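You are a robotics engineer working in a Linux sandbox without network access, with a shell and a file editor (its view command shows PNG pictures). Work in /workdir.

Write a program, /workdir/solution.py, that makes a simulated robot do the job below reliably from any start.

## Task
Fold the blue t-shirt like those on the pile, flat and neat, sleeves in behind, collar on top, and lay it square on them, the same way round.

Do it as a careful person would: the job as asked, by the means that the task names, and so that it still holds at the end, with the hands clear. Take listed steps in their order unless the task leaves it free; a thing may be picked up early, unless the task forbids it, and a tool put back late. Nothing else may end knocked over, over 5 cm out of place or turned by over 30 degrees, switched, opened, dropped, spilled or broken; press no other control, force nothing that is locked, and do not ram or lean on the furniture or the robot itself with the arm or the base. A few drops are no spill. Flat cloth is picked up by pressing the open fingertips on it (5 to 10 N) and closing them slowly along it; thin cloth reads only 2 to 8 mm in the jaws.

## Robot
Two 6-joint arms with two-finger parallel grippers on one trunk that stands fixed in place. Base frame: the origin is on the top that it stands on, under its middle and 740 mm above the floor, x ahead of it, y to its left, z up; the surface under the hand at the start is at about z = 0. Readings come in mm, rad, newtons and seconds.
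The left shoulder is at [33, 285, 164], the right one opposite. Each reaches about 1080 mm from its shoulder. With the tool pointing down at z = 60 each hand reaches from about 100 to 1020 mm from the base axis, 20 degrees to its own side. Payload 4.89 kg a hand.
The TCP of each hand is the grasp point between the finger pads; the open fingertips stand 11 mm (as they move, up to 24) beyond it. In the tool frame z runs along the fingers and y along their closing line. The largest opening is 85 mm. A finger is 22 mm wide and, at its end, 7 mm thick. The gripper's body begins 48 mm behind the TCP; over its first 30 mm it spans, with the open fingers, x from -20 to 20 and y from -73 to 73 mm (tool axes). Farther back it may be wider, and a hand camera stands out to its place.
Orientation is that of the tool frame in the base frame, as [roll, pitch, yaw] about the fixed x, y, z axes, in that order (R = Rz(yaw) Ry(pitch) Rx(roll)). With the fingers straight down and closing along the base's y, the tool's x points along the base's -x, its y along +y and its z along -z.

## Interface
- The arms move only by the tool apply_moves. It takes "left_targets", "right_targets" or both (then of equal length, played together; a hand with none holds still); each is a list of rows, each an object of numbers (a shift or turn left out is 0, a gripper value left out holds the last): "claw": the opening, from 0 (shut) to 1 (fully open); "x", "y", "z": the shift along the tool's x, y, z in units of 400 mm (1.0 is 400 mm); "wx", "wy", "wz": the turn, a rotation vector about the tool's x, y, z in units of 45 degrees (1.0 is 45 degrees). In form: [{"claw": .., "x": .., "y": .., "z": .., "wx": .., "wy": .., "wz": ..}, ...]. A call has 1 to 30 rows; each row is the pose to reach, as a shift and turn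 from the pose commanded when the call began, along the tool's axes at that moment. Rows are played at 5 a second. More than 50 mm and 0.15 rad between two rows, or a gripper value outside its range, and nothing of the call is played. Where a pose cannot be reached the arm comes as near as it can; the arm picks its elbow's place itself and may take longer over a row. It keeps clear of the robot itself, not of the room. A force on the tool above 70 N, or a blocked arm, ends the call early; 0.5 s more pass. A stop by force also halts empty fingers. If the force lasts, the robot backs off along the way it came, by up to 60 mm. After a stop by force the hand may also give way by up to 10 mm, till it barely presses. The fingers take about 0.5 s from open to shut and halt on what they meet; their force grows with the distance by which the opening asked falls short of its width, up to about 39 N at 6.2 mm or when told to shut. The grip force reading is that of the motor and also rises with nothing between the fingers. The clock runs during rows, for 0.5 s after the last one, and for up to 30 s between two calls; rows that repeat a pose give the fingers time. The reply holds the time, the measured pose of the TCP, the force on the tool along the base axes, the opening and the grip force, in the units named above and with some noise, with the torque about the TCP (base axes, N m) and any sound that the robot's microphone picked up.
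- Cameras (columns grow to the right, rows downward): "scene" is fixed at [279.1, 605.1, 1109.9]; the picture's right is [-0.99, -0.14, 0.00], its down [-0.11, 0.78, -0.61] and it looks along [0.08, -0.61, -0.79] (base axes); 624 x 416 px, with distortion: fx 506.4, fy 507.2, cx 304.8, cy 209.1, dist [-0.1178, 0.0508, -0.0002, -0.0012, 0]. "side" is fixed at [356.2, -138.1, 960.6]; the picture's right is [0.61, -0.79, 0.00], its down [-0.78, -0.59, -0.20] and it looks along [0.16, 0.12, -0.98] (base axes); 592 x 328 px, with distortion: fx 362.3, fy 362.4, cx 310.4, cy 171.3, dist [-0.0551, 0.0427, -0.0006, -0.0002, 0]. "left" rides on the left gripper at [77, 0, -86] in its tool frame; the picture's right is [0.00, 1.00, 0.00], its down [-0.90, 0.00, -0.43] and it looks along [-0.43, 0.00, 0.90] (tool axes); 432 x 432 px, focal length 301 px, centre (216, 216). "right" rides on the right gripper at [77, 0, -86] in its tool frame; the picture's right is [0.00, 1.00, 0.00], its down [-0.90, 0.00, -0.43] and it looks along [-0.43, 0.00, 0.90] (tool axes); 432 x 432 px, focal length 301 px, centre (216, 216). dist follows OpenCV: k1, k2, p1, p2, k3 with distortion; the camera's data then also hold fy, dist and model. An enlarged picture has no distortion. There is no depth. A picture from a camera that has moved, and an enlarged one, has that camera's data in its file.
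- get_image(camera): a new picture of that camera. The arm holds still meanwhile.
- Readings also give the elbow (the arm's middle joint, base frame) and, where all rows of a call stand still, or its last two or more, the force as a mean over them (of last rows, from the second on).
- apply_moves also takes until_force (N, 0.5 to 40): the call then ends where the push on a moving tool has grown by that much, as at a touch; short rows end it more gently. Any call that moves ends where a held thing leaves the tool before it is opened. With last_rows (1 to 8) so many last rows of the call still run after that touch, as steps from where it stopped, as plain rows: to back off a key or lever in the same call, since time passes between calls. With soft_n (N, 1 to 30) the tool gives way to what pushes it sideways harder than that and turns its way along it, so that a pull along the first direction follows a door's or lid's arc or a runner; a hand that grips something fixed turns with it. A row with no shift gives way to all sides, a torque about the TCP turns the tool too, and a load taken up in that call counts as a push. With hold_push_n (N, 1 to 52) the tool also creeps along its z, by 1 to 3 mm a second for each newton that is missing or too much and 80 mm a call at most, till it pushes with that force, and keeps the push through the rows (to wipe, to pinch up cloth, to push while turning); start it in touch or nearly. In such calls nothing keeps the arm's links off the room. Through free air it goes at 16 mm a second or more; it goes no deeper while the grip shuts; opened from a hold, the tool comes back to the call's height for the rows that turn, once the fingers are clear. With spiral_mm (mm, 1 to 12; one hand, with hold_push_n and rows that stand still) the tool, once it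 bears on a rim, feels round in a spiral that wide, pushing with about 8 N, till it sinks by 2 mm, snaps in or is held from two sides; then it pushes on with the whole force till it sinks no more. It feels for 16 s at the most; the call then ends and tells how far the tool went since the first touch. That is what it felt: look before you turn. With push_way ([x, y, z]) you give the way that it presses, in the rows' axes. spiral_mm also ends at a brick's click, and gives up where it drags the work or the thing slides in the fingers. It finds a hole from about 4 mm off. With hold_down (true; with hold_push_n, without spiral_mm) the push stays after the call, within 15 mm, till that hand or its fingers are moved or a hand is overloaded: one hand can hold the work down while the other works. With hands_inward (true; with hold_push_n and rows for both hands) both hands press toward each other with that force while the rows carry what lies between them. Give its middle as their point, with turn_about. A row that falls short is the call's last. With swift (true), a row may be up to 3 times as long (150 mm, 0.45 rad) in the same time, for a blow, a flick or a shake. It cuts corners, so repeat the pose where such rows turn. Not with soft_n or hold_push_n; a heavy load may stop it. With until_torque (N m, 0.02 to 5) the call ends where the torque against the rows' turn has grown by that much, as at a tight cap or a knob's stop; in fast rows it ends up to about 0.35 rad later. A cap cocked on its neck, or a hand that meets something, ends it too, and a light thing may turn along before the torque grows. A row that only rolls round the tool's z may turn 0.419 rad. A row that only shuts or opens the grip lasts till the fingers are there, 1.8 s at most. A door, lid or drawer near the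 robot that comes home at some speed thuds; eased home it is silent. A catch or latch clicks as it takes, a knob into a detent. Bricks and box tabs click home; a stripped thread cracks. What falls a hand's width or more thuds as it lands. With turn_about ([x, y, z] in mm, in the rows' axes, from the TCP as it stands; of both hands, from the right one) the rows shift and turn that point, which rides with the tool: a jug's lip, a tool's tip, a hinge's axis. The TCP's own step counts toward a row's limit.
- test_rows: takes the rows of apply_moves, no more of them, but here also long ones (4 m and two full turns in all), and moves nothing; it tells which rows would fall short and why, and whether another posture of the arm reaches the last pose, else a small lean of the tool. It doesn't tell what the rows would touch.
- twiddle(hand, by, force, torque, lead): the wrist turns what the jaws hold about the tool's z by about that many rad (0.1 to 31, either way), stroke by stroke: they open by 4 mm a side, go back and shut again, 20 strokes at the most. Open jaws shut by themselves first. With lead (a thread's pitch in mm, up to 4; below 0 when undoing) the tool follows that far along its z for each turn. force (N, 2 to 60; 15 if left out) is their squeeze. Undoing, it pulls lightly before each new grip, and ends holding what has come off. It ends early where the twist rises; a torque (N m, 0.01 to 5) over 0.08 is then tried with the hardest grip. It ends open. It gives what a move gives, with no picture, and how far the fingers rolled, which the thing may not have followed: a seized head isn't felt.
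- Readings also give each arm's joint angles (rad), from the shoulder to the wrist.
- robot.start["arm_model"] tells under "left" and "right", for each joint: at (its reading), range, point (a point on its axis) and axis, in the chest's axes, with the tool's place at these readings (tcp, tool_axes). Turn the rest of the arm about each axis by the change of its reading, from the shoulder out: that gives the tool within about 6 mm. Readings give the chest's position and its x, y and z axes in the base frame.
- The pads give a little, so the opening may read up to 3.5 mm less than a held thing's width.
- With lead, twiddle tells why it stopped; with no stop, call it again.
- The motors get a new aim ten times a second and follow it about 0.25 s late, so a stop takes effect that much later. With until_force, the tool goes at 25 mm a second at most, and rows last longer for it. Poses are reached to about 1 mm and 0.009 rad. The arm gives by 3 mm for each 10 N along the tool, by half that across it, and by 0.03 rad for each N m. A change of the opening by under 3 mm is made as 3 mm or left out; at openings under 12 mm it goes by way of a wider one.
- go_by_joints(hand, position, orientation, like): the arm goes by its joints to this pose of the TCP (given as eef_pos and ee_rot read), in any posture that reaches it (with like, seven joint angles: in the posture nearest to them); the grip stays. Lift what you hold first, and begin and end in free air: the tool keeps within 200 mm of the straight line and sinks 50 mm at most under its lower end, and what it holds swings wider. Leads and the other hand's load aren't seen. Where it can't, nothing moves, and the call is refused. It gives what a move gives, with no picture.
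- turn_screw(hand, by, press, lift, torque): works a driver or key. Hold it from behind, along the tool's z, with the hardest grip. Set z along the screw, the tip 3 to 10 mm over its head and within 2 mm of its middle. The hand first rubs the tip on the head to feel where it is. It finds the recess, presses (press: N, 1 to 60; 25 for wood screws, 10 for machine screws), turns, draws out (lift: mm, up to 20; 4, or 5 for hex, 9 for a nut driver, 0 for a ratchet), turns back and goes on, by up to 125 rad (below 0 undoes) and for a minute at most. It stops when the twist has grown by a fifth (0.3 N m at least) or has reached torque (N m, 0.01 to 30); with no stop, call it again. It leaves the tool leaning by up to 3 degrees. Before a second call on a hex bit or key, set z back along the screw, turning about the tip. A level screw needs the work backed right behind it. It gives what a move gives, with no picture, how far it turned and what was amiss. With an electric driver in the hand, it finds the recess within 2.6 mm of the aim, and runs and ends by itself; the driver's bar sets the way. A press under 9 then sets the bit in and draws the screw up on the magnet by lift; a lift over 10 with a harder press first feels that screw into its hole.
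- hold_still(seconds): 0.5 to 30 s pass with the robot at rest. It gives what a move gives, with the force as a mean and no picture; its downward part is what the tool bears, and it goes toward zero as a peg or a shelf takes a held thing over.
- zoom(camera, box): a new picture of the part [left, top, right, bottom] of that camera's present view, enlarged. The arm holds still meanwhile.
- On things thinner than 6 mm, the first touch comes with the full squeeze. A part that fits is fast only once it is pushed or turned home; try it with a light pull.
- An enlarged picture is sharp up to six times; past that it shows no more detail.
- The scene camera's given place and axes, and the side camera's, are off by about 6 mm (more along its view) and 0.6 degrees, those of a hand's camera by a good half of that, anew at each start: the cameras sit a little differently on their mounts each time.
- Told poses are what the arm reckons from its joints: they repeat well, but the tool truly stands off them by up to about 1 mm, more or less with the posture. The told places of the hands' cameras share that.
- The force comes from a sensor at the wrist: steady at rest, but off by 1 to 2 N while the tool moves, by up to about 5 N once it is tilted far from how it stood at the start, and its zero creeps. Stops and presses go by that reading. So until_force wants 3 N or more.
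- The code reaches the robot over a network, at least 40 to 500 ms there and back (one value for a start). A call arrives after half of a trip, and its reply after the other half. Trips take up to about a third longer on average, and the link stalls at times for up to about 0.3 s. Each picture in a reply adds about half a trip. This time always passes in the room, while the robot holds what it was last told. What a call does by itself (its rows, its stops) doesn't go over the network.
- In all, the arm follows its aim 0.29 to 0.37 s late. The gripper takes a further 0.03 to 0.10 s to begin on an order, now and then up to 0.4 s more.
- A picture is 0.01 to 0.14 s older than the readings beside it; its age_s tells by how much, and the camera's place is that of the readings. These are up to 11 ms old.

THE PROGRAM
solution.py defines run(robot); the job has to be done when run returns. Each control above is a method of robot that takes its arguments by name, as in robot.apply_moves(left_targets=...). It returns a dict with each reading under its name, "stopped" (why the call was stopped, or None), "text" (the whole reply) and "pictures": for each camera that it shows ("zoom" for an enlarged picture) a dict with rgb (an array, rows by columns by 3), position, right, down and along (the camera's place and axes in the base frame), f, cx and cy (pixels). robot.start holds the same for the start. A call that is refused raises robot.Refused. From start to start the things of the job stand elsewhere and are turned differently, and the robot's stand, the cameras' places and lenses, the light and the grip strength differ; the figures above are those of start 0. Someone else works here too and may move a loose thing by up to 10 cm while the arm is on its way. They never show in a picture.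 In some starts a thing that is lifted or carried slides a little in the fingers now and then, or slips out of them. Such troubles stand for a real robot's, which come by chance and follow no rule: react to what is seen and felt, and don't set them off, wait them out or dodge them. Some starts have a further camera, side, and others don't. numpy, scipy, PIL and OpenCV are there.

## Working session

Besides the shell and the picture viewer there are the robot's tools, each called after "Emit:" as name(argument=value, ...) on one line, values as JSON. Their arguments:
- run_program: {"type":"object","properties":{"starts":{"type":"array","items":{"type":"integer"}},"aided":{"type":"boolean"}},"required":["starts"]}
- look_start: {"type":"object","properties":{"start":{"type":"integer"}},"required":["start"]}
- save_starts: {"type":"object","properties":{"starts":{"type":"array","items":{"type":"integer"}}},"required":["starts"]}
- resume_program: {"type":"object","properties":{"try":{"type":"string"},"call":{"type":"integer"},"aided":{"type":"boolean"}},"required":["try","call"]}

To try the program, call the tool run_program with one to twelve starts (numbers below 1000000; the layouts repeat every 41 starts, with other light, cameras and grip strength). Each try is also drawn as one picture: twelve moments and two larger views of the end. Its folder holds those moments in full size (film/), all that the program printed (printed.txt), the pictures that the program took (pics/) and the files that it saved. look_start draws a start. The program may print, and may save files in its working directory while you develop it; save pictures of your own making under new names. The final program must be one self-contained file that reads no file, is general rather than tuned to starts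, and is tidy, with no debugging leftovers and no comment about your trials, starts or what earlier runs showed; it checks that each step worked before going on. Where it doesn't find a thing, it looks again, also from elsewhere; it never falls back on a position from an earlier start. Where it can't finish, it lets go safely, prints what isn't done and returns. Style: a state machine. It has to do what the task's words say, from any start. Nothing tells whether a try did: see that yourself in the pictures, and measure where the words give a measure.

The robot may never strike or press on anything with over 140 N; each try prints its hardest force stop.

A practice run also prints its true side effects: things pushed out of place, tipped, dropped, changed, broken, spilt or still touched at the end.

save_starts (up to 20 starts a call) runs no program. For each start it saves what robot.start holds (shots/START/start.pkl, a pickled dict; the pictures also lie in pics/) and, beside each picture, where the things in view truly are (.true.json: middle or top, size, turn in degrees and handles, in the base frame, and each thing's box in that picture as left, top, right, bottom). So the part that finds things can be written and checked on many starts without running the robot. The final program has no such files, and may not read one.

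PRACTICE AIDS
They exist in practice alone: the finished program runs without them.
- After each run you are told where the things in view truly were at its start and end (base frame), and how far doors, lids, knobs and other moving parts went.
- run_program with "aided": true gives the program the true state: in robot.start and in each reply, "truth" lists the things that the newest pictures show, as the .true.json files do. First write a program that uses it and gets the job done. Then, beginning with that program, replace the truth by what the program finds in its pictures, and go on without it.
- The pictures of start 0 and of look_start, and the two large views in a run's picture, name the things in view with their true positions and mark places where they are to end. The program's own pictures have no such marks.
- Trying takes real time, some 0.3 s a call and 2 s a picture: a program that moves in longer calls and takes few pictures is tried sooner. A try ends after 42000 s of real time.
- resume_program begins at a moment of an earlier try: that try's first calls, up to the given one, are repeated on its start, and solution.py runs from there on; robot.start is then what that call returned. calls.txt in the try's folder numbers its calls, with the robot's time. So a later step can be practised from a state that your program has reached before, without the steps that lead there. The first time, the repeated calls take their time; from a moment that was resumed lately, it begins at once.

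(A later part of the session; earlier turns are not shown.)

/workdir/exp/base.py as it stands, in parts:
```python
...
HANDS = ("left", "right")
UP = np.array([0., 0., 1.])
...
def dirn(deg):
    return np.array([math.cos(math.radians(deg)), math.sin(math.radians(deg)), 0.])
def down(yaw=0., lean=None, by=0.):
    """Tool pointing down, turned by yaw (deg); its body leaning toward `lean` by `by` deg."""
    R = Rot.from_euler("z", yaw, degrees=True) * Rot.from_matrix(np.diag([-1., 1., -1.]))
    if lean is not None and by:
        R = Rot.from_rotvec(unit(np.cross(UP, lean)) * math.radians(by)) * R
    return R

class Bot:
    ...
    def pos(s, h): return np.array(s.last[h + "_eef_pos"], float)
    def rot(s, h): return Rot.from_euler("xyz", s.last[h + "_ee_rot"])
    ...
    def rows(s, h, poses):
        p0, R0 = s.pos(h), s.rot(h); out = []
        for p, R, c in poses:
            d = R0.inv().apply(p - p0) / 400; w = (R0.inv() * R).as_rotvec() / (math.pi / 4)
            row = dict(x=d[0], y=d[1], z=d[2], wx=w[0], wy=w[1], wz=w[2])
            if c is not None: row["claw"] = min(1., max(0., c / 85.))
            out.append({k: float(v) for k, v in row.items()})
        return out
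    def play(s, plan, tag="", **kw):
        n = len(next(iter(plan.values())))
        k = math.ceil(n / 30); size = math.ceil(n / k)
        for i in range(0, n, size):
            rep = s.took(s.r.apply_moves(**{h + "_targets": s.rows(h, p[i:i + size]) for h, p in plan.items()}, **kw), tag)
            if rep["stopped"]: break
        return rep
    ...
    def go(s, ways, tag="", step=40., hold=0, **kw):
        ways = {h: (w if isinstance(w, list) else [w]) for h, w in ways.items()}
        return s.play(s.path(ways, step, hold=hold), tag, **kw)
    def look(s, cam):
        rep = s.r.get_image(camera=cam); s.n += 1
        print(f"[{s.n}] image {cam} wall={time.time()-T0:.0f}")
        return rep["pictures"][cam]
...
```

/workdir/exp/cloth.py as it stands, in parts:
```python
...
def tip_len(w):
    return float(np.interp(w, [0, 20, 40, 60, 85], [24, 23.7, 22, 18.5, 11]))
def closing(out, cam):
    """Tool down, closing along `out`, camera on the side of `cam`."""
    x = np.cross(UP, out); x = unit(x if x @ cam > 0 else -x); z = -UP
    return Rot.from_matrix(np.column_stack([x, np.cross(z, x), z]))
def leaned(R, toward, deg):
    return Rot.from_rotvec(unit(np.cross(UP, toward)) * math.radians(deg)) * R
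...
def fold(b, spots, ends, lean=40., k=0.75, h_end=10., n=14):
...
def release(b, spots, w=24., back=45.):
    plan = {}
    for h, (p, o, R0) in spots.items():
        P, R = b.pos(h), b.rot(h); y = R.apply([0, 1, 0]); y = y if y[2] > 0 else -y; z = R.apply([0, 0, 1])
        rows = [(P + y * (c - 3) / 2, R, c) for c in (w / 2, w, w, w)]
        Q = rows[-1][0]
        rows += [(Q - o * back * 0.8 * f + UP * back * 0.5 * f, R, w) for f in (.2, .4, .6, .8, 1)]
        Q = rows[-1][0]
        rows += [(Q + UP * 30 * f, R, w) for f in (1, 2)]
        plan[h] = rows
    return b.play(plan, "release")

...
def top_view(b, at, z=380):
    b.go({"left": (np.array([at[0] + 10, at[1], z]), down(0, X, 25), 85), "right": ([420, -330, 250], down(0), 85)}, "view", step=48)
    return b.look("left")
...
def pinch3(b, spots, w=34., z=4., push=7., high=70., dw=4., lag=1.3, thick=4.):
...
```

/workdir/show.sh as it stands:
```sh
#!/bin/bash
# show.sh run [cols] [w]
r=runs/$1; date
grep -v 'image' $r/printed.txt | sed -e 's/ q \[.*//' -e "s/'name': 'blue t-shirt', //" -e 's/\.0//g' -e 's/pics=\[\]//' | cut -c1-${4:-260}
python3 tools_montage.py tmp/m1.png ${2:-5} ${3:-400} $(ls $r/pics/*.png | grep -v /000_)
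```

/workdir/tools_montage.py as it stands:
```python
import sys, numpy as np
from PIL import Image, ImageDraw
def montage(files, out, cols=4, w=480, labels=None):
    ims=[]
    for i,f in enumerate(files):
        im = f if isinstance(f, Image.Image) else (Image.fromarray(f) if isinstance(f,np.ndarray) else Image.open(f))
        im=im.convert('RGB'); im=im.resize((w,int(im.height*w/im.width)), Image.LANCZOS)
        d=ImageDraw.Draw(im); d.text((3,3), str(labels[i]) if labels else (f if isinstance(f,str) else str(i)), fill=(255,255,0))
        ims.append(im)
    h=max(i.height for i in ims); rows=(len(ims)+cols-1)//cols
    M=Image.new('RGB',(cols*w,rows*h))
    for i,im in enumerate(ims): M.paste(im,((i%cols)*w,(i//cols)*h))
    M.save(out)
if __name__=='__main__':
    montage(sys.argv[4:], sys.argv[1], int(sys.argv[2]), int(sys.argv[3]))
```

```bash
cd /workdir && ./show.sh 012_start0 4 480 | head -40
```

```text
[1] pre t=72.5 wall=2 stop=None 
     left [519.6, 329.3, 300.1] F [-0.3, -0.3, 0.1] open 85 0.2
     right [401.2, -50.4, 199.7] F [-0.1, -0.5, 0] open 30.4 0
     truth {'centre': [448, 143, 12], 'corners': [[539, 254, 5], [357, 252, 6], [356, 49, 6], [534, 44, 19]], 'top_z': 36, 'own_corners': [[491, 241, 15], [411, 244, 7], [486, 167, 17], [419, 165, 16]], 'lies_open': 0.28, 'neck': [458, 259, 2]}
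[2] pre t=74.6 wall=4 stop=None 
     left [420.2, 559.6, 249.8] F [-0.5, -1, 0.3] open 85 0.1
     right [439.6, 100, 199.3] F [-0.1, -0.4, 0.7] open 30.4 0
     truth {'centre': [448, 143, 12], 'corners': [[539, 254, 5], [357, 252, 6], [356, 49, 6], [534, 44, 19]], 'top_z': 36, 'own_corners': [[491, 241, 15], [411, 244, 7], [486, 167, 17], [419, 165, 16]], 'lies_open': 0.28, 'neck': [458, 259, 2]}
[3] over t=76.3 wall=5 stop=None 
     left [420.4, 560.3, 249.3] F [-0.6, -0.7, -0.1] open 85 0.1
     right [453.7, 242.7, 93.4] F [-0.6, -0.4, 0.7] open 42.3 0
     truth {'centre': [448, 143, 12], 'corners': [[539, 254, 5], [357, 252, 6], [356, 49, 6], [534, 44, 19]], 'top_z': 36, 'own_corners': [[491, 241, 15], [411, 244, 7], [486, 167, 17], [419, 165, 16]], 'lies_open': 0.28, 'neck': [458, 259, 2]}
[4] down t=77.9 wall=12 stop=None 
     left [420.5, 560.2, 249.3] F [-0.3, -0.8, 0.1] open 85 0.1
     right [453.9, 241.6, 33.9] F [-0.7, -0.1, 0.6] open 42.3 0.1
     truth {'centre': [448, 143, 12], 'corners': [[539, 254, 5], [357, 252, 6], [356, 49, 6], [534, 44, 19]], 'top_z': 36, 'own_corners': [[491, 242, 14], [411, 244, 7], [486, 167, 17], [419, 164, 16]], 'lies_open': 0.28, 'neck': [458, 259, 2]}
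[5] press t=79.2 wall=30 stop=None 
     left [420.5, 560.2, 249.3] F [-0.6, -1, -0.2] open 85 0.2
     right [453.9, 241.8, 28.7] F [0.8, -0.5, 1.4] open 42.3 0.9
     truth {'centre': [448, 143, 11], 'corners': [[539, 254, 5], [357, 252, 6], [356, 49, 6], [534, 44, 19]], 'top_z': 36, 'own_corners': [[490, 241, 13], [411, 244, 6], [486, 167, 17], [419, 165, 16]], 'lies_open': 0.28, 'neck': [458, 260, 2]}
[6] pinch t=82.5 wall=76 stop=None 
     left [420.5, 560.2, 249.4] F [-0.6, -0.4, 0] open 85 0
     right [453.6, 224.3, 28.2] F [0.1, 1.9, 7.2] open 1.8 23.9
     truth {'centre': [448, 145, 11], 'corners': [[537, 255, 4], [359, 254, 6], [355, 52, 6], [533, 46, 19]], 'top_z': 37, 'own_corners': [[488, 242, 12], [413, 245, 6], [486, 169, 17], [419, 166, 16]], 'lies_open': 0.28, 'neck': [456, 256, 2]}
[8] lift t=86.8 wall=130 stop=None 
     left [420.5, 560.2, 249.3] F [-0.7, -0.9, 0.1] open 85 0
     right [444.6, 35, 299.9] F [-0.5, 0.2, -1.2] open 1.8 24.6
     truth {'centre': [438, 115, 63], 'corners': [[541, 230, 5], [363, 249, 6], [348, 74, 89], [513, 36, 85]], 'top_z': 288, 'own_corners': [[425, 101, 144], [435, 88, 153], [481, 152, 17], [414, 157, 16]], 'lies_open': 0.26, 'neck': [462, 243, 2]}
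[10] carry t=93.6 wall=200 stop=None 
     left [420.5, 560.2, 249.2] F [-0.5, -0.6, -0.1] open 85 0
     right [238.7, -405, 291.3] F [1.3, 0.6, 0.5] open 1.8 23.5
     truth {'centre': [320, -312, 80], 'corners': [[471, -234, 3], [303, -174, 3], [218, -423, 268], [230, -419, 281]], 'top_z': 281, 'own_corners': [[261, -332, 156], [266, -346, 175], [392, -281, 25], [329, -269, 20]], 'lies_open': 0.26, 'neck': [397, -204, 
[12] lay t=96.7 wall=239 stop=None 
     left [420.5, 560.2, 249.3] F [-0.7, -0.6, 0.2] open 85 0
     right [319.8, -408, 188.7] F [1, 0.5, 0.2] open 1.8 24
     truth {'centre': [322, -323, 55], 'corners': [[471, -235, 3], [303, -174, 3], [224, -417, 98], [327, -438, 74]], 'top_z': 179, 'own_corners': [[262, -370, 103], [265, -396, 96], [391, -281, 25], [329, -269, 18]], 'lies_open': 0.31, 'neck': [397, -204, 2]}
[13] lay t=99.4 wall=277 stop=None 
     left [420.5, 560.2, 249.3] F [-0.5, -0.8, 0] open 85 0
     right [415.5, -411.1, 98.1] F [0.6, 0.3, 0.2] open 1.8 23.9
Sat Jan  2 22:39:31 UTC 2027
```

View /workdir/tmp/m1.png

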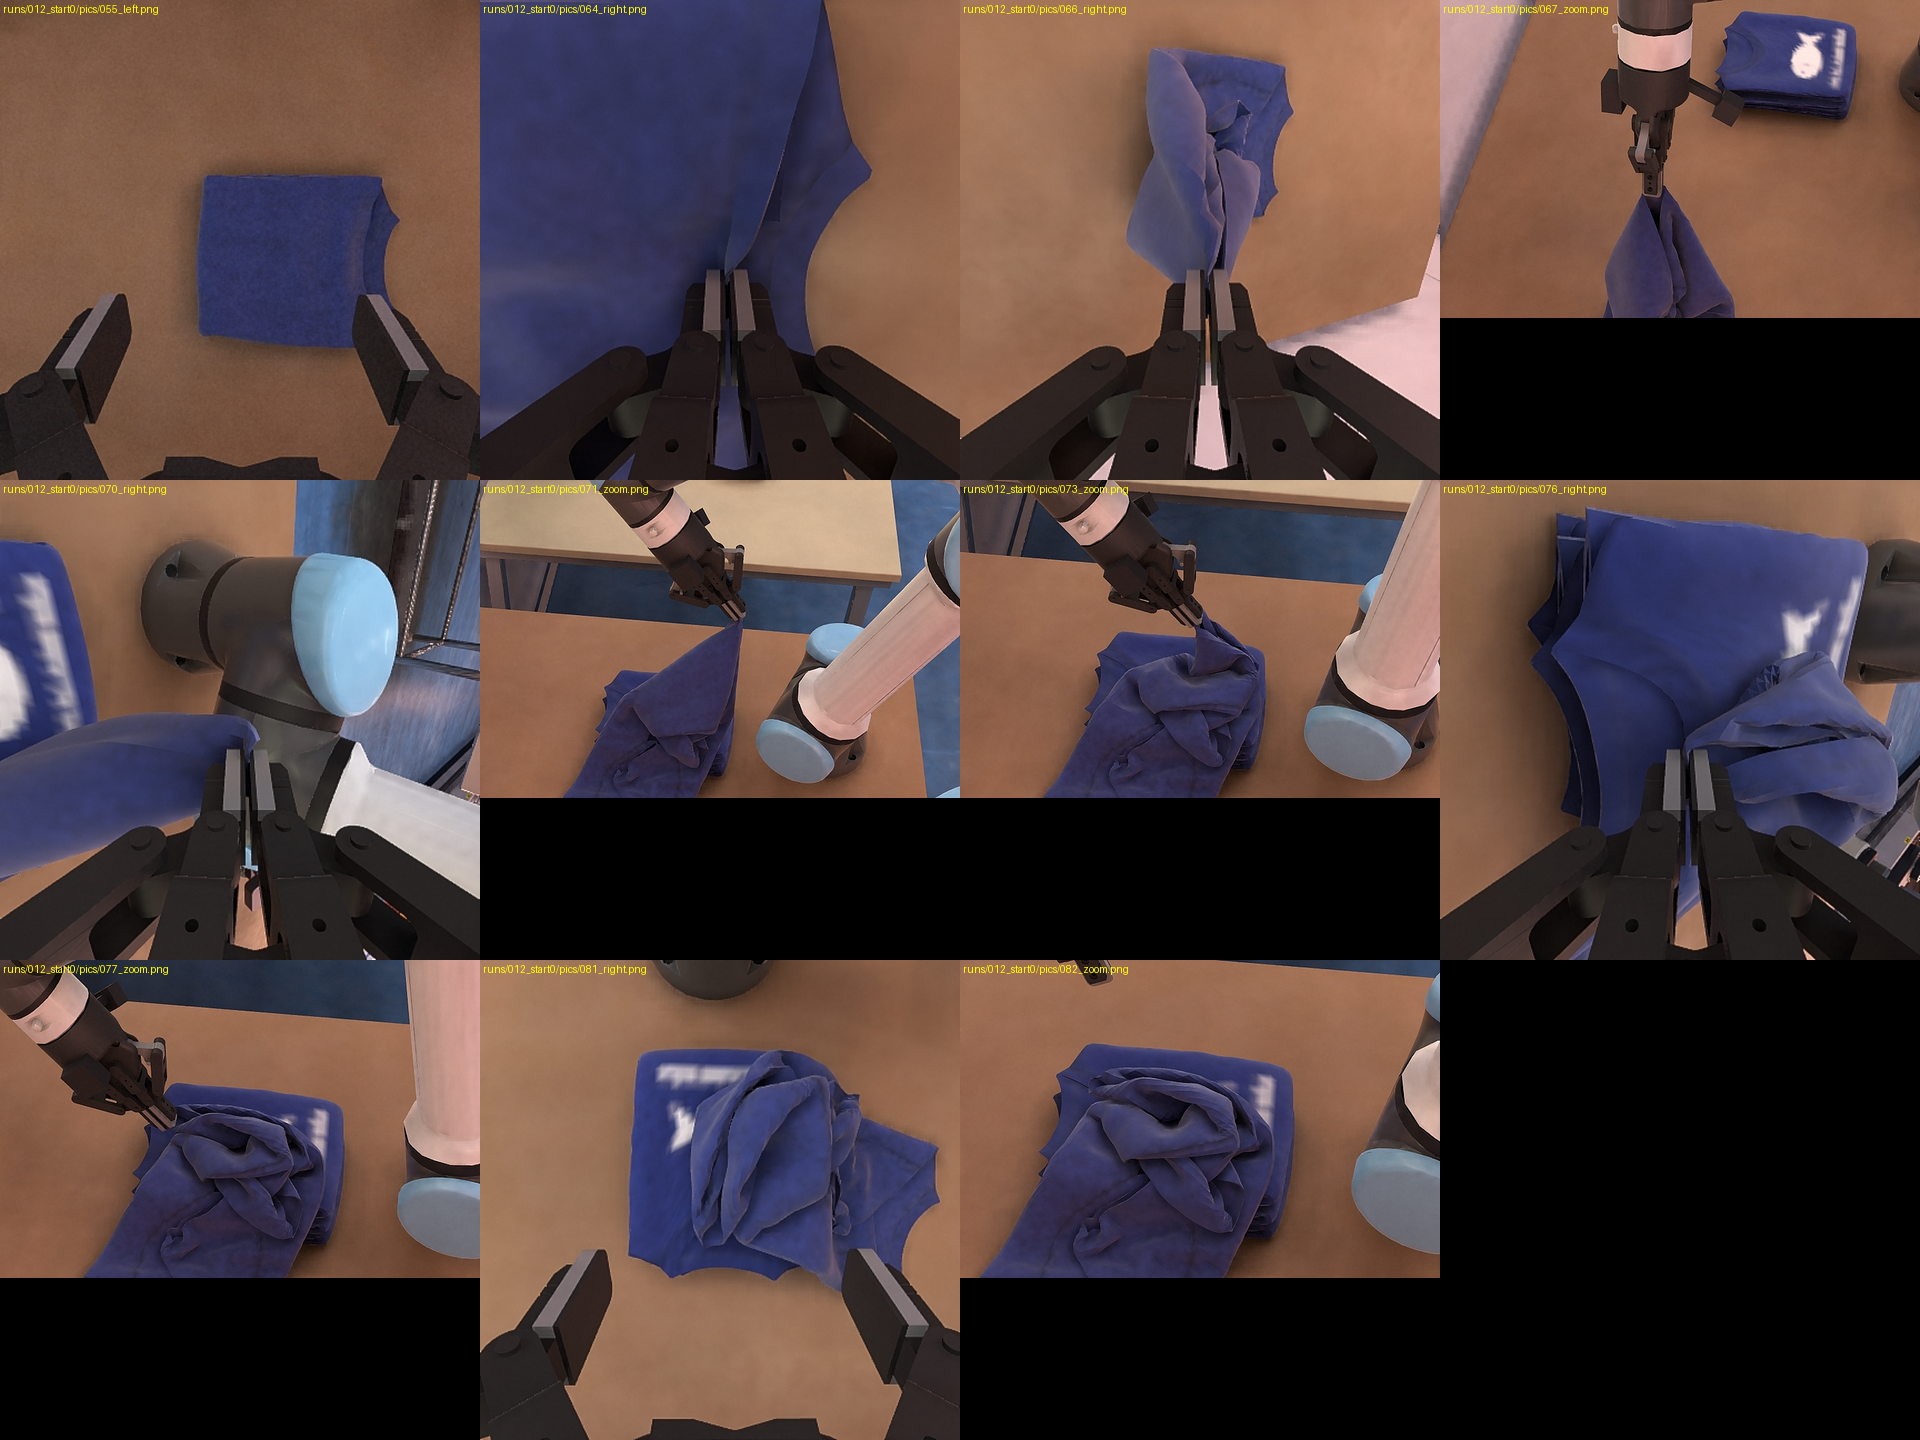

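```bash
cd /workdir && sed -n 40,66p runs/011_start0/calls.txt; cat > exp/e7.py <<'EOF'
def release3(b, out, w=70., back=55., rise=0., hands=HANDS, wait=2):
    plan = {}
    for h in hands:
        P, R = b.pos(h), b.rot(h); y = R.apply([0, 1, 0]); y = y if y @ out < 0 else -y; z = R.apply([0, 0, 1])
        w0 = b.last[h + "_opening"]; rows = []
        n = 5
        for i in range(1, n + 2 + wait):
            c = w0 + (w - w0) * min(i / n, 1); cl = w0 + (w - w0) * np.clip((i - 1.3) / n, 0, 1)
            rows.append((P + y * (c - w0) / 2 + z * (24 - tip_len(c)), R, cl))
        Q = rows[-1][0]
        rows += [(Q + out * back * f + UP * rise * f, R, w) for f in (.2, .4, .6, .8, 1)]
        Q = rows[-1][0]
        rows += [(Q + UP * 30 * f, R, w) for f in (1, 2)]
        plan[h] = rows
    b.play({h: plan[h][:n + 1 + wait] for h in plan}, "open")
    b.look("left"); b.look("right")
    return b.play({h: plan[h][n + 1 + wait:] for h in plan}, "retreat")

def run(robot):
    b = Bot(robot)
    P = np.array([326, -408, 62.]); D = dirn(-2); S = dirn(88)
    release3(b, D)
    b.look("left"); b.look("right")
    keep = {h: (b.pos(h), b.rot(h), 0) for h in HANDS}
    b.go({"left": (b.pos("left") + [0, 250, 60], None, 85)}, "view", step=48)
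    b.go({"left": (np.array([420, 0, 330.]), None, 85), "right": (P + UP * 200 + D * 60, down(0, X, 25), 85)}, "view", step=48)
    b.look("right"); robot.zoom(camera="scene", box=[280, 100, 420, 200])
    b.go({"right": (P + UP * 100 + D * 200, down(0, X, 55), 85)}, "view", step=48)
    b.look("right")
EOF
cat exp/base.py exp/cloth.py exp/e7.py > solution.py
```

```text
40 69.1 s apply_moves
41 69.3 s get_image
42 71.8 s apply_moves
43 74.1 s apply_moves
44 75.6 s apply_moves
45 77.0 s apply_moves
46 81.1 s apply_moves
47 81.4 s get_image
48 81.7 s get_image
49 85.6 s apply_moves
50 85.9 s get_image
51 86.2 s get_image
52 92.6 s apply_moves
53 93.1 s get_image
54 93.5 s get_image
55 95.9 s apply_moves
56 96.2 s get_image
57 96.6 s get_image
58 99.0 s apply_moves
59 99.3 s get_image
60 99.7 s get_image
61 102.8 s apply_moves
62 106.1 s apply_moves
63 108.2 s apply_moves
64 108.5 s get_image
65 108.8 s get_image
66 109.2 s zoom
```

Emit:
resume_program(try="runs/011_start0", call=60, aided=true)

```text
start 0: the program ran to its end; ended at 115 s after 12 calls; force stops 0; side effects: none; picture: runs/013_start0/film.png
truly, at the start (base frame, mm): blue t-shirt middle [446.0, 24.0, 2.0], its own corners (two of the hem, then the upper outer ends) [[603.0, -214.0, 2.0], [270.0, -200.0, 2.0], [199.0, 149.0, 3.0], [703.0, 128.0, 3.0]], the middle of its top edge [455.0, 227.0, 2.0], 100% lying open; folded blue t-shirt middle [324.0, -409.0, 52.0], turned -92.0 degrees; folded blue t-shirt middle [330.0, -404.0, 31.0], turned -90.0 degrees
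truly, at the end (base frame, mm): blue t-shirt middle [307.0, -408.0, 80.0], its own corners (two of the hem, then the upper outer ends) [[404.0, -371.0, 80.0], [409.0, -457.0, 75.0], [322.0, -380.0, 81.0], [291.0, -448.0, 85.0]], the middle of its top edge [393.0, -398.0, 72.0], 26% lying open; folded blue t-shirt middle [324.0, -409.0, 52.0], turned -92.0 degrees; folded blue t-shirt middle [330.0, -404.0, 31.0], turned -90.0 degrees; folded blue t-shirt middle [324.0, -412.0, 10.0], turned -93.0 degrees
 0.0 q [0.794, 0.92, 0.0, 0.744, 1.506, 0.988, 2.368]
     right [426.5, -485.0, 173.1] F [0.9, 0.5, 0.4] open 70.0 0.0 q [-0.429, 0.18, 0.0, 1.813, 1.311, 1.738, -1.873]
     truth {'name': 'blue t-shirt', 'centre': [307.0, -408.0, 80.0], 'corners': [[421.0, -322.0, 69.0], [236.0, -314.0, 78.0], [224.0, -493.0, 78.0], [410.0, -508.0, 68.0]], 'top_z': 108.0, 'own_corners': [[404.0, -371.0, 80.0], [409.0, -457.0, 75.0], [322.0, -380.0, 81.0], [291.0, -448.0, 85.0]], 'lies_open': 0.26, 'neck': [393.0, -398.0, 72.0]}
[5] image left wall=552
[6] image right wall=552
[7] view t=108.8 wall=554 stop=None pics=[]
     left [427.9, -84.5, 229.8] F [1.5, -1.2, -2.0] open 85.0 0.0 q [0.522, 0.391, 0.0, 1.428, 1.497, 1.052, 2.053]
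     right [426.7, -484.8, 173.2] F [1.3, 0.3, 0.1] open 70.0 0.1 q [-0.429, 0.182, 0.0, 1.812, 1.307, 1.738, -1.873]
     truth {'name': 'blue t-shirt', 'centre': [307.0, -408.0, 80.0], 'corners': [[421.0, -322.0, 69.0], [236.0, -314.0, 78.0], [224.0, -493.0, 78.0], [410.0, -508.0, 68.0]], 'top_z': 108.0, 'own_corners': [[404.0, -371.0, 80.0], [409.0, -457.0, 75.0], [322.0, -380.0, 81.0], [291.0, -448.0, 85.0]], 'lies_open': 0.26, 'neck': [393.0, -398.0, 72.0]}
[8] view t=112.1 wall=555 stop=None pics=[]
     left [420.4, -0.5, 329.9] F [1.8, -1.1, -2.7] open 85.0 0.1 q [0.405, 0.22, 0.0, 1.381, 1.216, 1.094, 1.927]
     right [386.4, -410.1, 262.3] F [0.8, -0.1, 0.0] open 85.0 0.0 q [-0.297, -0.169, 0.0, 1.895, 1.307, 1.693, -0.269]
     truth {'name': 'blue t-shirt', 'centre': [307.0, -408.0, 80.0], 'corners': [[421.0, -322.0, 69.0], [236.0, -314.0, 78.0], [224.0, -493.0, 78.0], [410.0, -508.0, 68.0]], 'top_z': 108.0, 'own_corners': [[404.0, -371.0, 80.0], [409.0, -457.0, 75.0], [322.0, -380.0, 81.0], [291.0, -448.0, 85.0]], 'lies_open': 0.26, 'neck': [393.0, -398.0, 72.0]}
[9] image right wall=556
[10] view t=114.8 wall=558 stop=None pics=[]
     left [420.4, -0.4, 329.8] F [2.1, -1.4, -2.7] open 85.0 0.1 q [0.405, 0.22, 0.0, 1.381, 1.216, 1.096, 1.927]
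     right [525.3, -415.4, 160.2] F [1.5, 1.4, 0.6] open 85.0 0.1 q [-0.195, 0.565, 0.0, 1.379, 0.988, 1.731, -0.115]
     truth {'name': 'blue t-shirt', 'centre': [307.0, -408.0, 80.0], 'corners': [[421.0, -322.0, 69.0], [236.0, -314.0, 78.0], [224.0, -493.0, 78.0], [410.0, -508.0, 68.0]], 'top_z': 108.0, 'own_corners': [[404.0, -371.0, 80.0], [409.0, -457.0, 75.0], [322.0, -380.0, 81.0], [291.0, -448.0, 85.0]], 'lies_open': 0.26, 'neck': [393.0, -398.0, 72.0]}
[11] image right wall=558
```

```bash
cd /workdir && ./show.sh 013_start0 4 480 | head -40
```

```text
[1] open t=102.8 wall=501 stop=None 
     left [371.8, -331.9, 109.1] F [2, -1.2, -2.4] open 70 0.1
     right [371.9, -484, 113.5] F [1.5, 0.3, 0.6] open 70 0.2
     truth {'centre': [304, -408, 82], 'corners': [[399, -313, 93], [236, -314, 78], [224, -493, 78], [395, -505, 94]], 'top_z': 140, 'own_corners': [[393, -366, 91], [382, -461, 96], [322, -380, 82], [290, -447, 85]], 'lies_open': 0.25, 'neck': [375, -397, 10
[4] retreat t=105.8 wall=549 stop=None 
     left [427, -334.7, 169.4] F [2.2, -1.6, -2.5] open 70 0
     right [426.5, -485, 173.1] F [0.9, 0.5, 0.4] open 70 0
     truth {'centre': [307, -408, 80], 'corners': [[421, -322, 69], [236, -314, 78], [224, -493, 78], [410, -508, 68]], 'top_z': 108, 'own_corners': [[404, -371, 80], [409, -457, 75], [322, -380, 81], [291, -448, 85]], 'lies_open': 0.26, 'neck': [393, -398, 72
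[7] view t=108.8 wall=554 stop=None 
     left [427.9, -84.5, 229.8] F [1.5, -1.2, -2] open 85 0
     right [426.7, -484.8, 173.2] F [1.3, 0.3, 0.1] open 70 0.1
     truth {'centre': [307, -408, 80], 'corners': [[421, -322, 69], [236, -314, 78], [224, -493, 78], [410, -508, 68]], 'top_z': 108, 'own_corners': [[404, -371, 80], [409, -457, 75], [322, -380, 81], [291, -448, 85]], 'lies_open': 0.26, 'neck': [393, -398, 72
[8] view t=112.1 wall=555 stop=None 
     left [420.4, -0.5, 329.9] F [1.8, -1.1, -2.7] open 85 0.1
     right [386.4, -410.1, 262.3] F [0.8, -0.1, 0] open 85 0
     truth {'centre': [307, -408, 80], 'corners': [[421, -322, 69], [236, -314, 78], [224, -493, 78], [410, -508, 68]], 'top_z': 108, 'own_corners': [[404, -371, 80], [409, -457, 75], [322, -380, 81], [291, -448, 85]], 'lies_open': 0.26, 'neck': [393, -398, 72
[10] view t=114.8 wall=558 stop=None 
     left [420.4, -0.4, 329.8] F [2.1, -1.4, -2.7] open 85 0.1
     right [525.3, -415.4, 160.2] F [1.5, 1.4, 0.6] open 85 0.1
     truth {'centre': [307, -408, 80], 'corners': [[421, -322, 69], [236, -314, 78], [224, -493, 78], [410, -508, 68]], 'top_z': 108, 'own_corners': [[404, -371, 80], [409, -457, 75], [322, -380, 81], [291, -448, 85]], 'lies_open': 0.26, 'neck': [393, -398, 72
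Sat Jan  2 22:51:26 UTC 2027
```

View /workdir/tmp/m1.png

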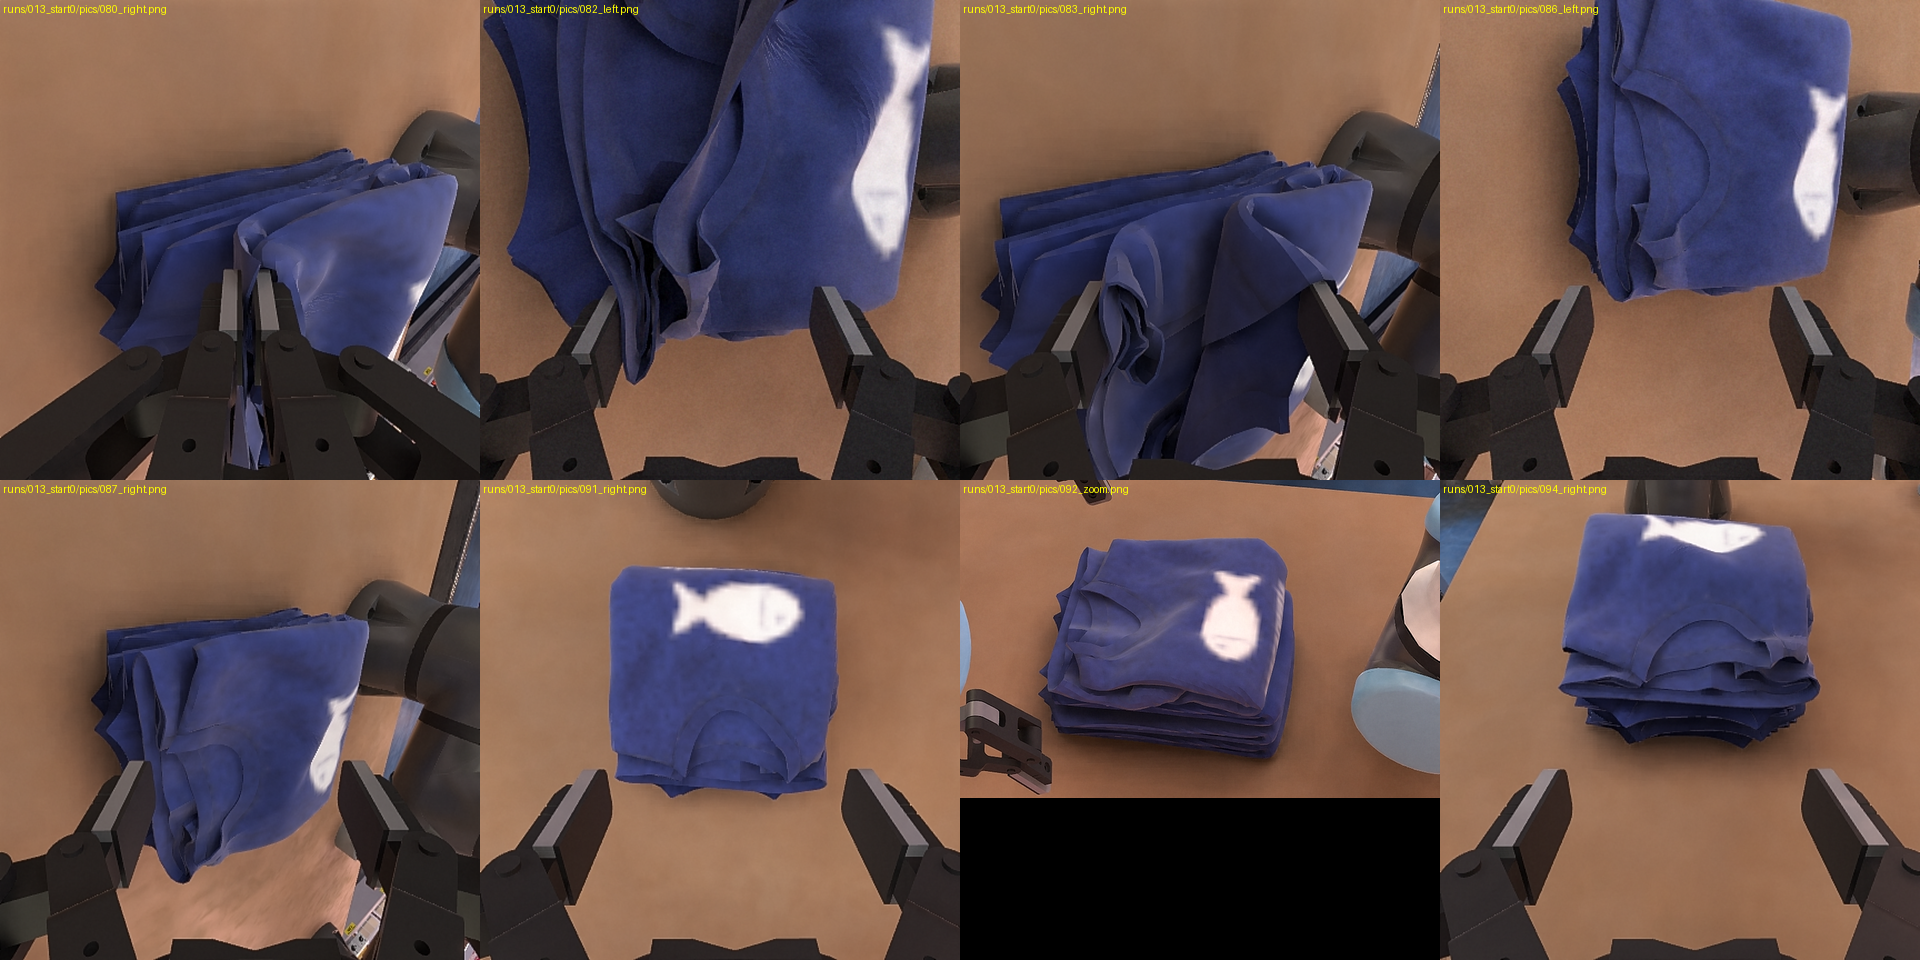

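```bash
cd /workdir && python3 - <<'EOF'
s=open('exp/e7.py').read()
i=s.index('def run')
s=s[:i].replace('    b.look("left"); b.look("right")\n','')+'''def side_views(b, robot, P, D):
    b.go({"left": (b.pos("left") + [0, 250, 60], None, 85)}, "view", step=48)
    b.go({"left": (np.array([P[0], P[1] + 230, 75.]), down(90, Y, 62), 85), "right": (P + UP * 200 + D * 60, down(0, X, 25), 85)}, "view", step=48)
    b.look("right"); b.look("left"); robot.zoom(camera="scene", box=[280, 100, 420, 200])

def run(robot):
    b = Bot(robot)
    P = np.array([326, -408, 62.]); D = dirn(-2); S = dirn(88)
    for i in range(2):
        b.go({h: (b.pos(h) + D * 18, None, 0) for h in HANDS}, "pull", step=10)
    release3(b, D, w=50)
    side_views(b, robot, P, D)
'''
open('exp/e8.py','w').write(s)
EOF
cat exp/base.py exp/cloth.py exp/e8.py > solution.py
```

```text
(no output)
```

Emit:
resume_program(try="runs/011_start0", call=60, aided=true)

```text
start 0: the program ran to its end; ended at 114 s after 9 calls; force stops 0; side effects: none; picture: runs/014_start0/film.png
truly, at the start (base frame, mm): blue t-shirt middle [446.0, 24.0, 2.0], its own corners (two of the hem, then the upper outer ends) [[603.0, -214.0, 2.0], [270.0, -200.0, 2.0], [199.0, 149.0, 3.0], [703.0, 128.0, 3.0]], the middle of its top edge [455.0, 227.0, 2.0], 100% lying open; folded blue t-shirt middle [324.0, -409.0, 52.0], turned -92.0 degrees; folded blue t-shirt middle [330.0, -404.0, 31.0], turned -90.0 degrees
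truly, at the end (base frame, mm): blue t-shirt middle [336.0, -410.0, 77.0], its own corners (two of the hem, then the upper outer ends) [[439.0, -372.0, 78.0], [445.0, -457.0, 68.0], [353.0, -380.0, 73.0], [326.0, -450.0, 75.0]], the middle of its top edge [430.0, -398.0, 74.0], 26% lying open; folded blue t-shirt middle [324.0, -409.0, 52.0], turned -92.0 degrees; folded blue t-shirt middle [330.0, -404.0, 31.0], turned -90.0 degrees; folded blue t-shirt middle [324.0, -412.0, 10.0], turned -93.0 degrees
 -332.9, 108.6] F [2.0, -1.2, -2.2] open 50.4 0.2 q [0.799, 0.932, 0.0, 0.88, 1.658, 0.986, 2.374]
     right [418.5, -485.5, 110.5] F [0.9, 0.9, 0.0] open 50.4 0.0 q [-0.436, 0.239, 0.0, 1.923, 1.477, 1.744, -1.878]
     truth {'name': 'blue t-shirt', 'centre': [334.0, -409.0, 79.0], 'corners': [[432.0, -316.0, 94.0], [258.0, -316.0, 87.0], [240.0, -493.0, 86.0], [433.0, -505.0, 93.0]], 'top_z': 127.0, 'own_corners': [[427.0, -363.0, 89.0], [417.0, -462.0, 95.0], [352.0, -380.0, 73.0], [325.0, -450.0, 75.0]], 'lies_open': 0.26, 'neck': [405.0, -396.0, 106.0]}
[4] retreat t=107.6 wall=144 stop=None pics=[]
     left [473.2, -333.7, 167.7] F [2.1, -1.1, -2.3] open 50.4 0.1 q [0.756, 1.026, 0.0, 0.541, 1.386, 0.993, 2.321]
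     right [473.3, -487.3, 170.5] F [0.9, 0.7, -0.3] open 50.4 0.0 q [-0.398, 0.288, 0.0, 1.682, 1.283, 1.719, -1.848]
     truth {'name': 'blue t-shirt', 'centre': [336.0, -410.0, 77.0], 'corners': [[449.0, -319.0, 63.0], [258.0, -316.0, 87.0], [241.0, -493.0, 86.0], [440.0, -500.0, 44.0]], 'top_z': 105.0, 'own_corners': [[439.0, -372.0, 78.0], [445.0, -457.0, 68.0], [353.0, -380.0, 73.0], [326.0, -450.0, 75.0]], 'lies_open': 0.26, 'neck': [430.0, -398.0, 74.0]}
[5] view t=109.7 wall=152 stop=None pics=[]
     left [473.7, -83.2, 228.4] F [1.7, -1.3, -2.4] open 85.0 0.1 q [0.485, 0.473, 0.0, 1.309, 1.442, 1.061, 2.018]
     right [473.4, -487.3, 170.3] F [0.9, 0.9, 0.1] open 50.4 0.1 q [-0.398, 0.29, 0.0, 1.681, 1.281, 1.719, -1.848]
     truth {'name': 'blue t-shirt', 'centre': [336.0, -410.0, 77.0], 'corners': [[449.0, -319.0, 63.0], [258.0, -316.0, 87.0], [241.0, -493.0, 86.0], [440.0, -500.0, 44.0]], 'top_z': 105.0, 'own_corners': [[439.0, -372.0, 78.0], [445.0, -457.0, 68.0], [353.0, -380.0, 73.0], [326.0, -450.0, 75.0]], 'lies_open': 0.26, 'neck': [430.0, -398.0, 74.0]}
[6] view t=113.0 wall=154 stop=None pics=[]
     left [325.4, -177.2, 74.2] F [1.8, 0.3, -1.4] open 85.0 0.0 q [0.674, 0.696, 0.0, 2.162, 3.716, 0.81, 2.601]
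     right [386.0, -410.3, 262.4] F [1.1, 0.3, 0.0] open 85.0 0.1 q [-0.295, -0.168, 0.0, 1.894, 1.302, 1.696, -0.269]
     truth {'name': 'blue t-shirt', 'centre': [336.0, -410.0, 77.0], 'corners': [[449.0, -319.0, 63.0], [258.0, -316.0, 87.0], [241.0, -493.0, 86.0], [440.0, -500.0, 44.0]], 'top_z': 105.0, 'own_corners': [[439.0, -372.0, 78.0], [445.0, -457.0, 68.0], [353.0, -380.0, 73.0], [326.0, -450.0, 75.0]], 'lies_open': 0.26, 'neck': [430.0, -398.0, 74.0]}
[7] image right wall=154
[8] image left wall=155
```

```bash
cd /workdir && ./show.sh 014_start0 4 480 | head -20
```

```text
[1] pull t=101.2 wall=42 stop=None 
     left [421.6, -331.4, 99.9] F [0.7, -1.3, -1.2] open 3.8 38.1
     right [420.1, -485.5, 99] F [0.9, 1, 0.2] open 3.8 38.7
     truth {'centre': [323, -409, 81], 'corners': [[416, -312, 86], [251, -316, 82], [232, -493, 79], [408, -504, 92]], 'top_z': 108, 'own_corners': [[399, -362, 96], [401, -468, 89], [340, -381, 79], [310, -449, 83]], 'lies_open': 0.24, 'neck': [400, -397, 96
[2] pull t=102.5 wall=67 stop=None 
     left [440.3, -331.7, 99.7] F [0.7, -1.4, -1.2] open 3.8 38.8
     right [438.5, -486.3, 98.5] F [0.8, 0.5, 0.1] open 3.8 38.7
     truth {'centre': [337, -409, 79], 'corners': [[427, -505, 92], [435, -312, 86], [262, -316, 89], [245, -494, 77]], 'top_z': 105, 'own_corners': [[418, -362, 96], [419, -469, 89], [355, -381, 74], [327, -450, 76]], 'lies_open': 0.25, 'neck': [419, -397, 95
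[3] open t=105.2 wall=108 stop=None 
     left [419, -332.9, 108.6] F [2, -1.2, -2.2] open 50.4 0.2
     right [418.5, -485.5, 110.5] F [0.9, 0.9, 0] open 50.4 0
     truth {'centre': [334, -409, 79], 'corners': [[432, -316, 94], [258, -316, 87], [240, -493, 86], [433, -505, 93]], 'top_z': 127, 'own_corners': [[427, -363, 89], [417, -462, 95], [352, -380, 73], [325, -450, 75]], 'lies_open': 0.26, 'neck': [405, -396, 10
[4] retreat t=107.6 wall=144 stop=None 
     left [473.2, -333.7, 167.7] F [2.1, -1.1, -2.3] open 50.4 0.1
     right [473.3, -487.3, 170.5] F [0.9, 0.7, -0.3] open 50.4 0
     truth {'centre': [336, -410, 77], 'corners': [[449, -319, 63], [258, -316, 87], [241, -493, 86], [440, -500, 44]], 'top_z': 105, 'own_corners': [[439, -372, 78], [445, -457, 68], [353, -380, 73], [326, -450, 75]], 'lies_open': 0.26, 'neck': [430, -398, 74
[5] view t=109.7 wall=152 stop=None 
     left [473.7, -83.2, 228.4] F [1.7, -1.3, -2.4] open 85 0.1
     right [473.4, -487.3, 170.3] F [0.9, 0.9, 0.1] open 50.4 0.1
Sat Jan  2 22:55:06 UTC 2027
```

View /workdir/tmp/m1.png

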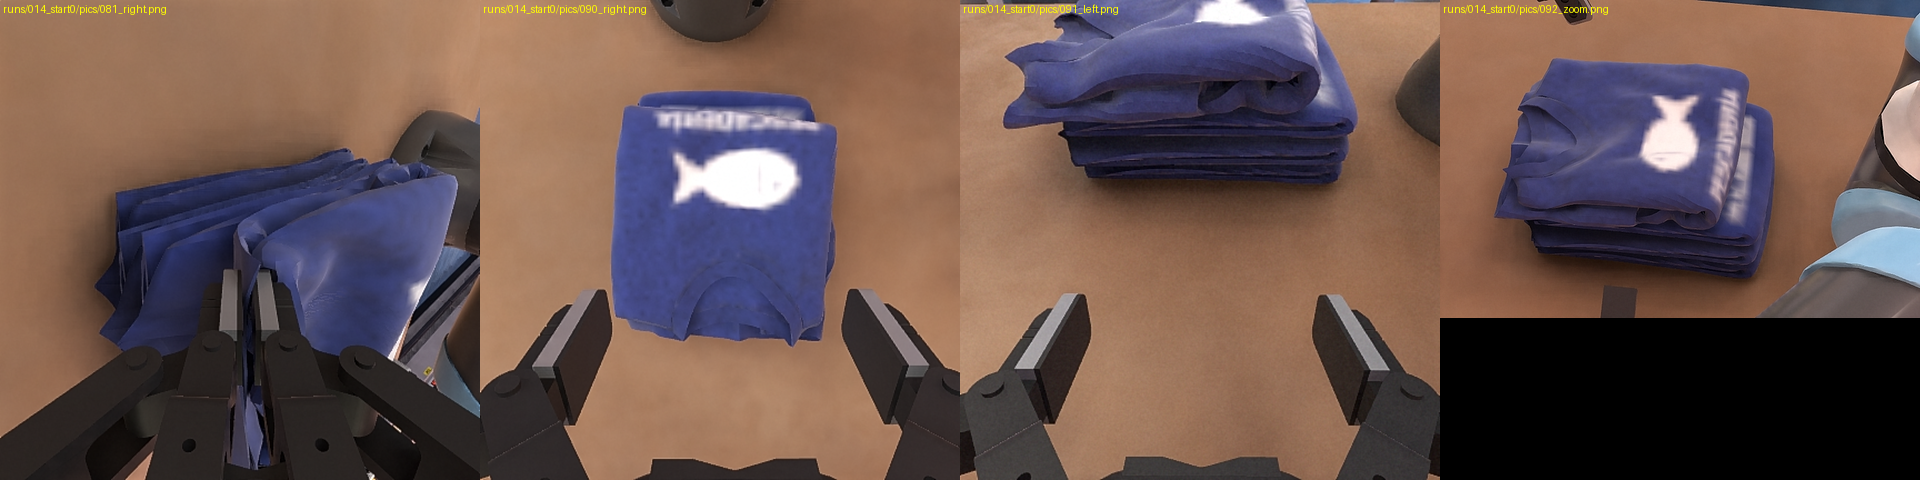

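```bash
cd /workdir && python3 tools_montage.py tmp/m2.png 3 660 runs/014_start0/pics/092_zoom.png runs/014_start0/pics/090_right.png runs/014_start0/pics/091_left.png
```

```text
(no output)
```

View /workdir/tmp/m2.png

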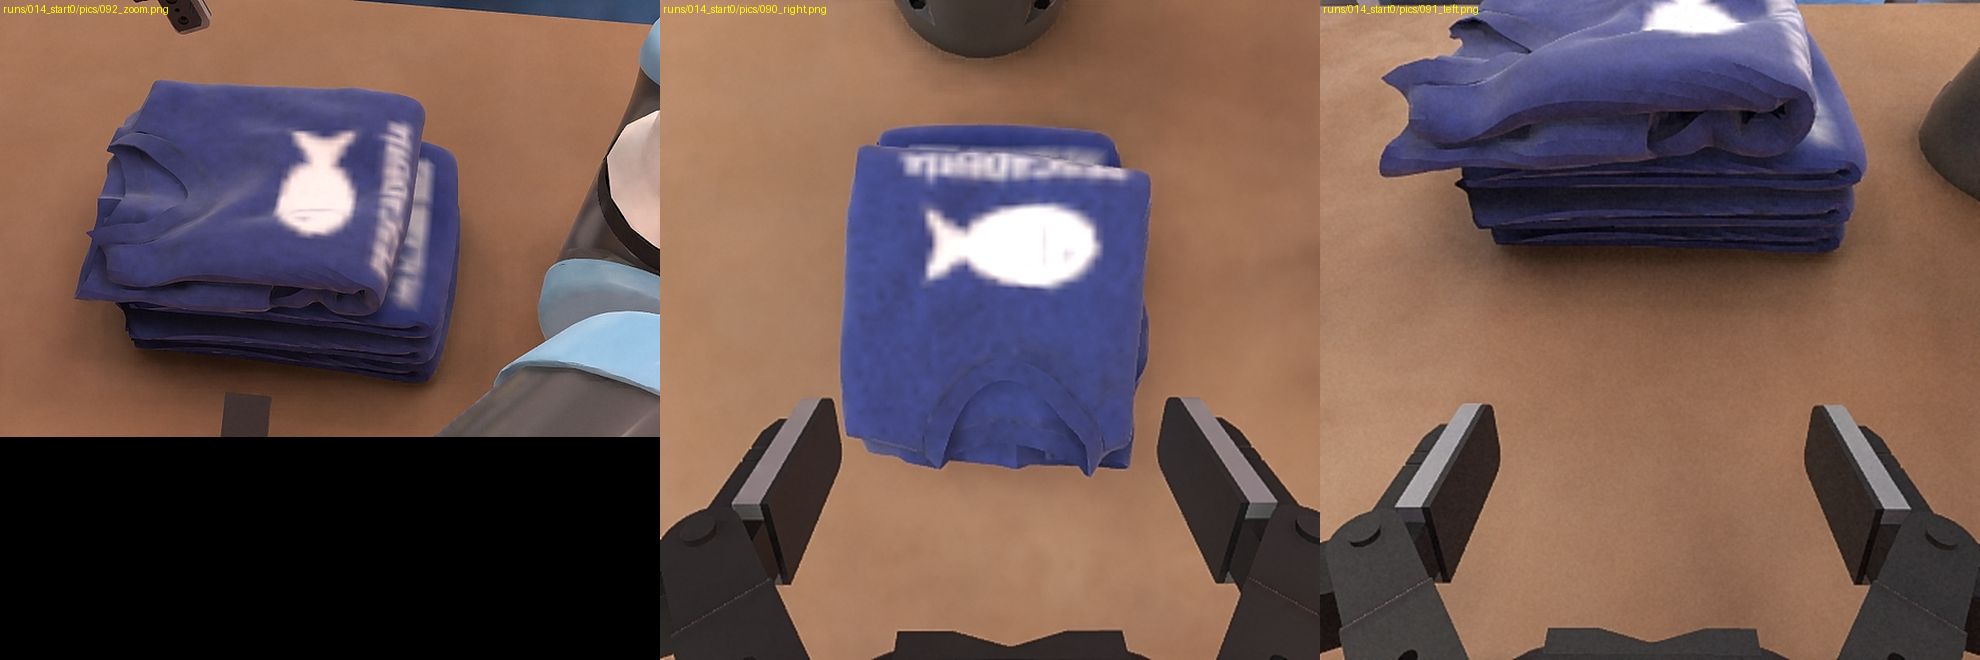

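```bash
cd /workdir && python3 - <<'EOF'
s=open('exp/e8.py').read()
i=s.index('def side_views')
open('exp/cloth.py','a').write(s[:i].replace('''    b.play({h: plan[h][:n + 1 + wait] for h in plan}, "open")
    return b.play({h: plan[h][n + 1 + wait:] for h in plan}, "retreat")''','''    return b.play(plan, "release")''')+s[i:s.index('def run')])
EOF
cat > exp/e9.py <<'EOF'
def run(robot):
    b = Bot(robot)
    O = np.array([436.5, -207, 0]); U = dirn(87.6); V = dirn(177.6)
    at = lambda u, v: O + U * u + V * v
    Rl = leaned(closing(U, V), -V, 16); Rr = leaned(closing(U, V), V, 5)
    b.go({"left": ([560, 230, 200], down(0), 30), "right": ([330, -50, 200], down(0), 30)}, "pre", step=48)
    spots = {"left": (at(396, -72), U, Rl), "right": (at(396, 78), U, Rr)}
    pinch3(b, spots, w=32, z=10, thick=5, dw=5)
    b.look("left"); b.look("right")
    ends = {"left": at(36, -72), "right": at(36, 78)}
    fold(b, spots, ends, lean=35, k=0.75, h_end=22, n=22)
    b.look("left"); b.look("right")
    release3(b, -U, w=40, back=45, rise=0)
    top_view(b, at(110, 0), z=300)
    b.go({"left": (at(110, -230) + UP * 60, down(0, X, 62), 85)}, "view", step=48)
    b.look("left")
EOF
cat exp/base.py exp/cloth.py exp/e9.py > solution.py
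```

```text
(no output)
```

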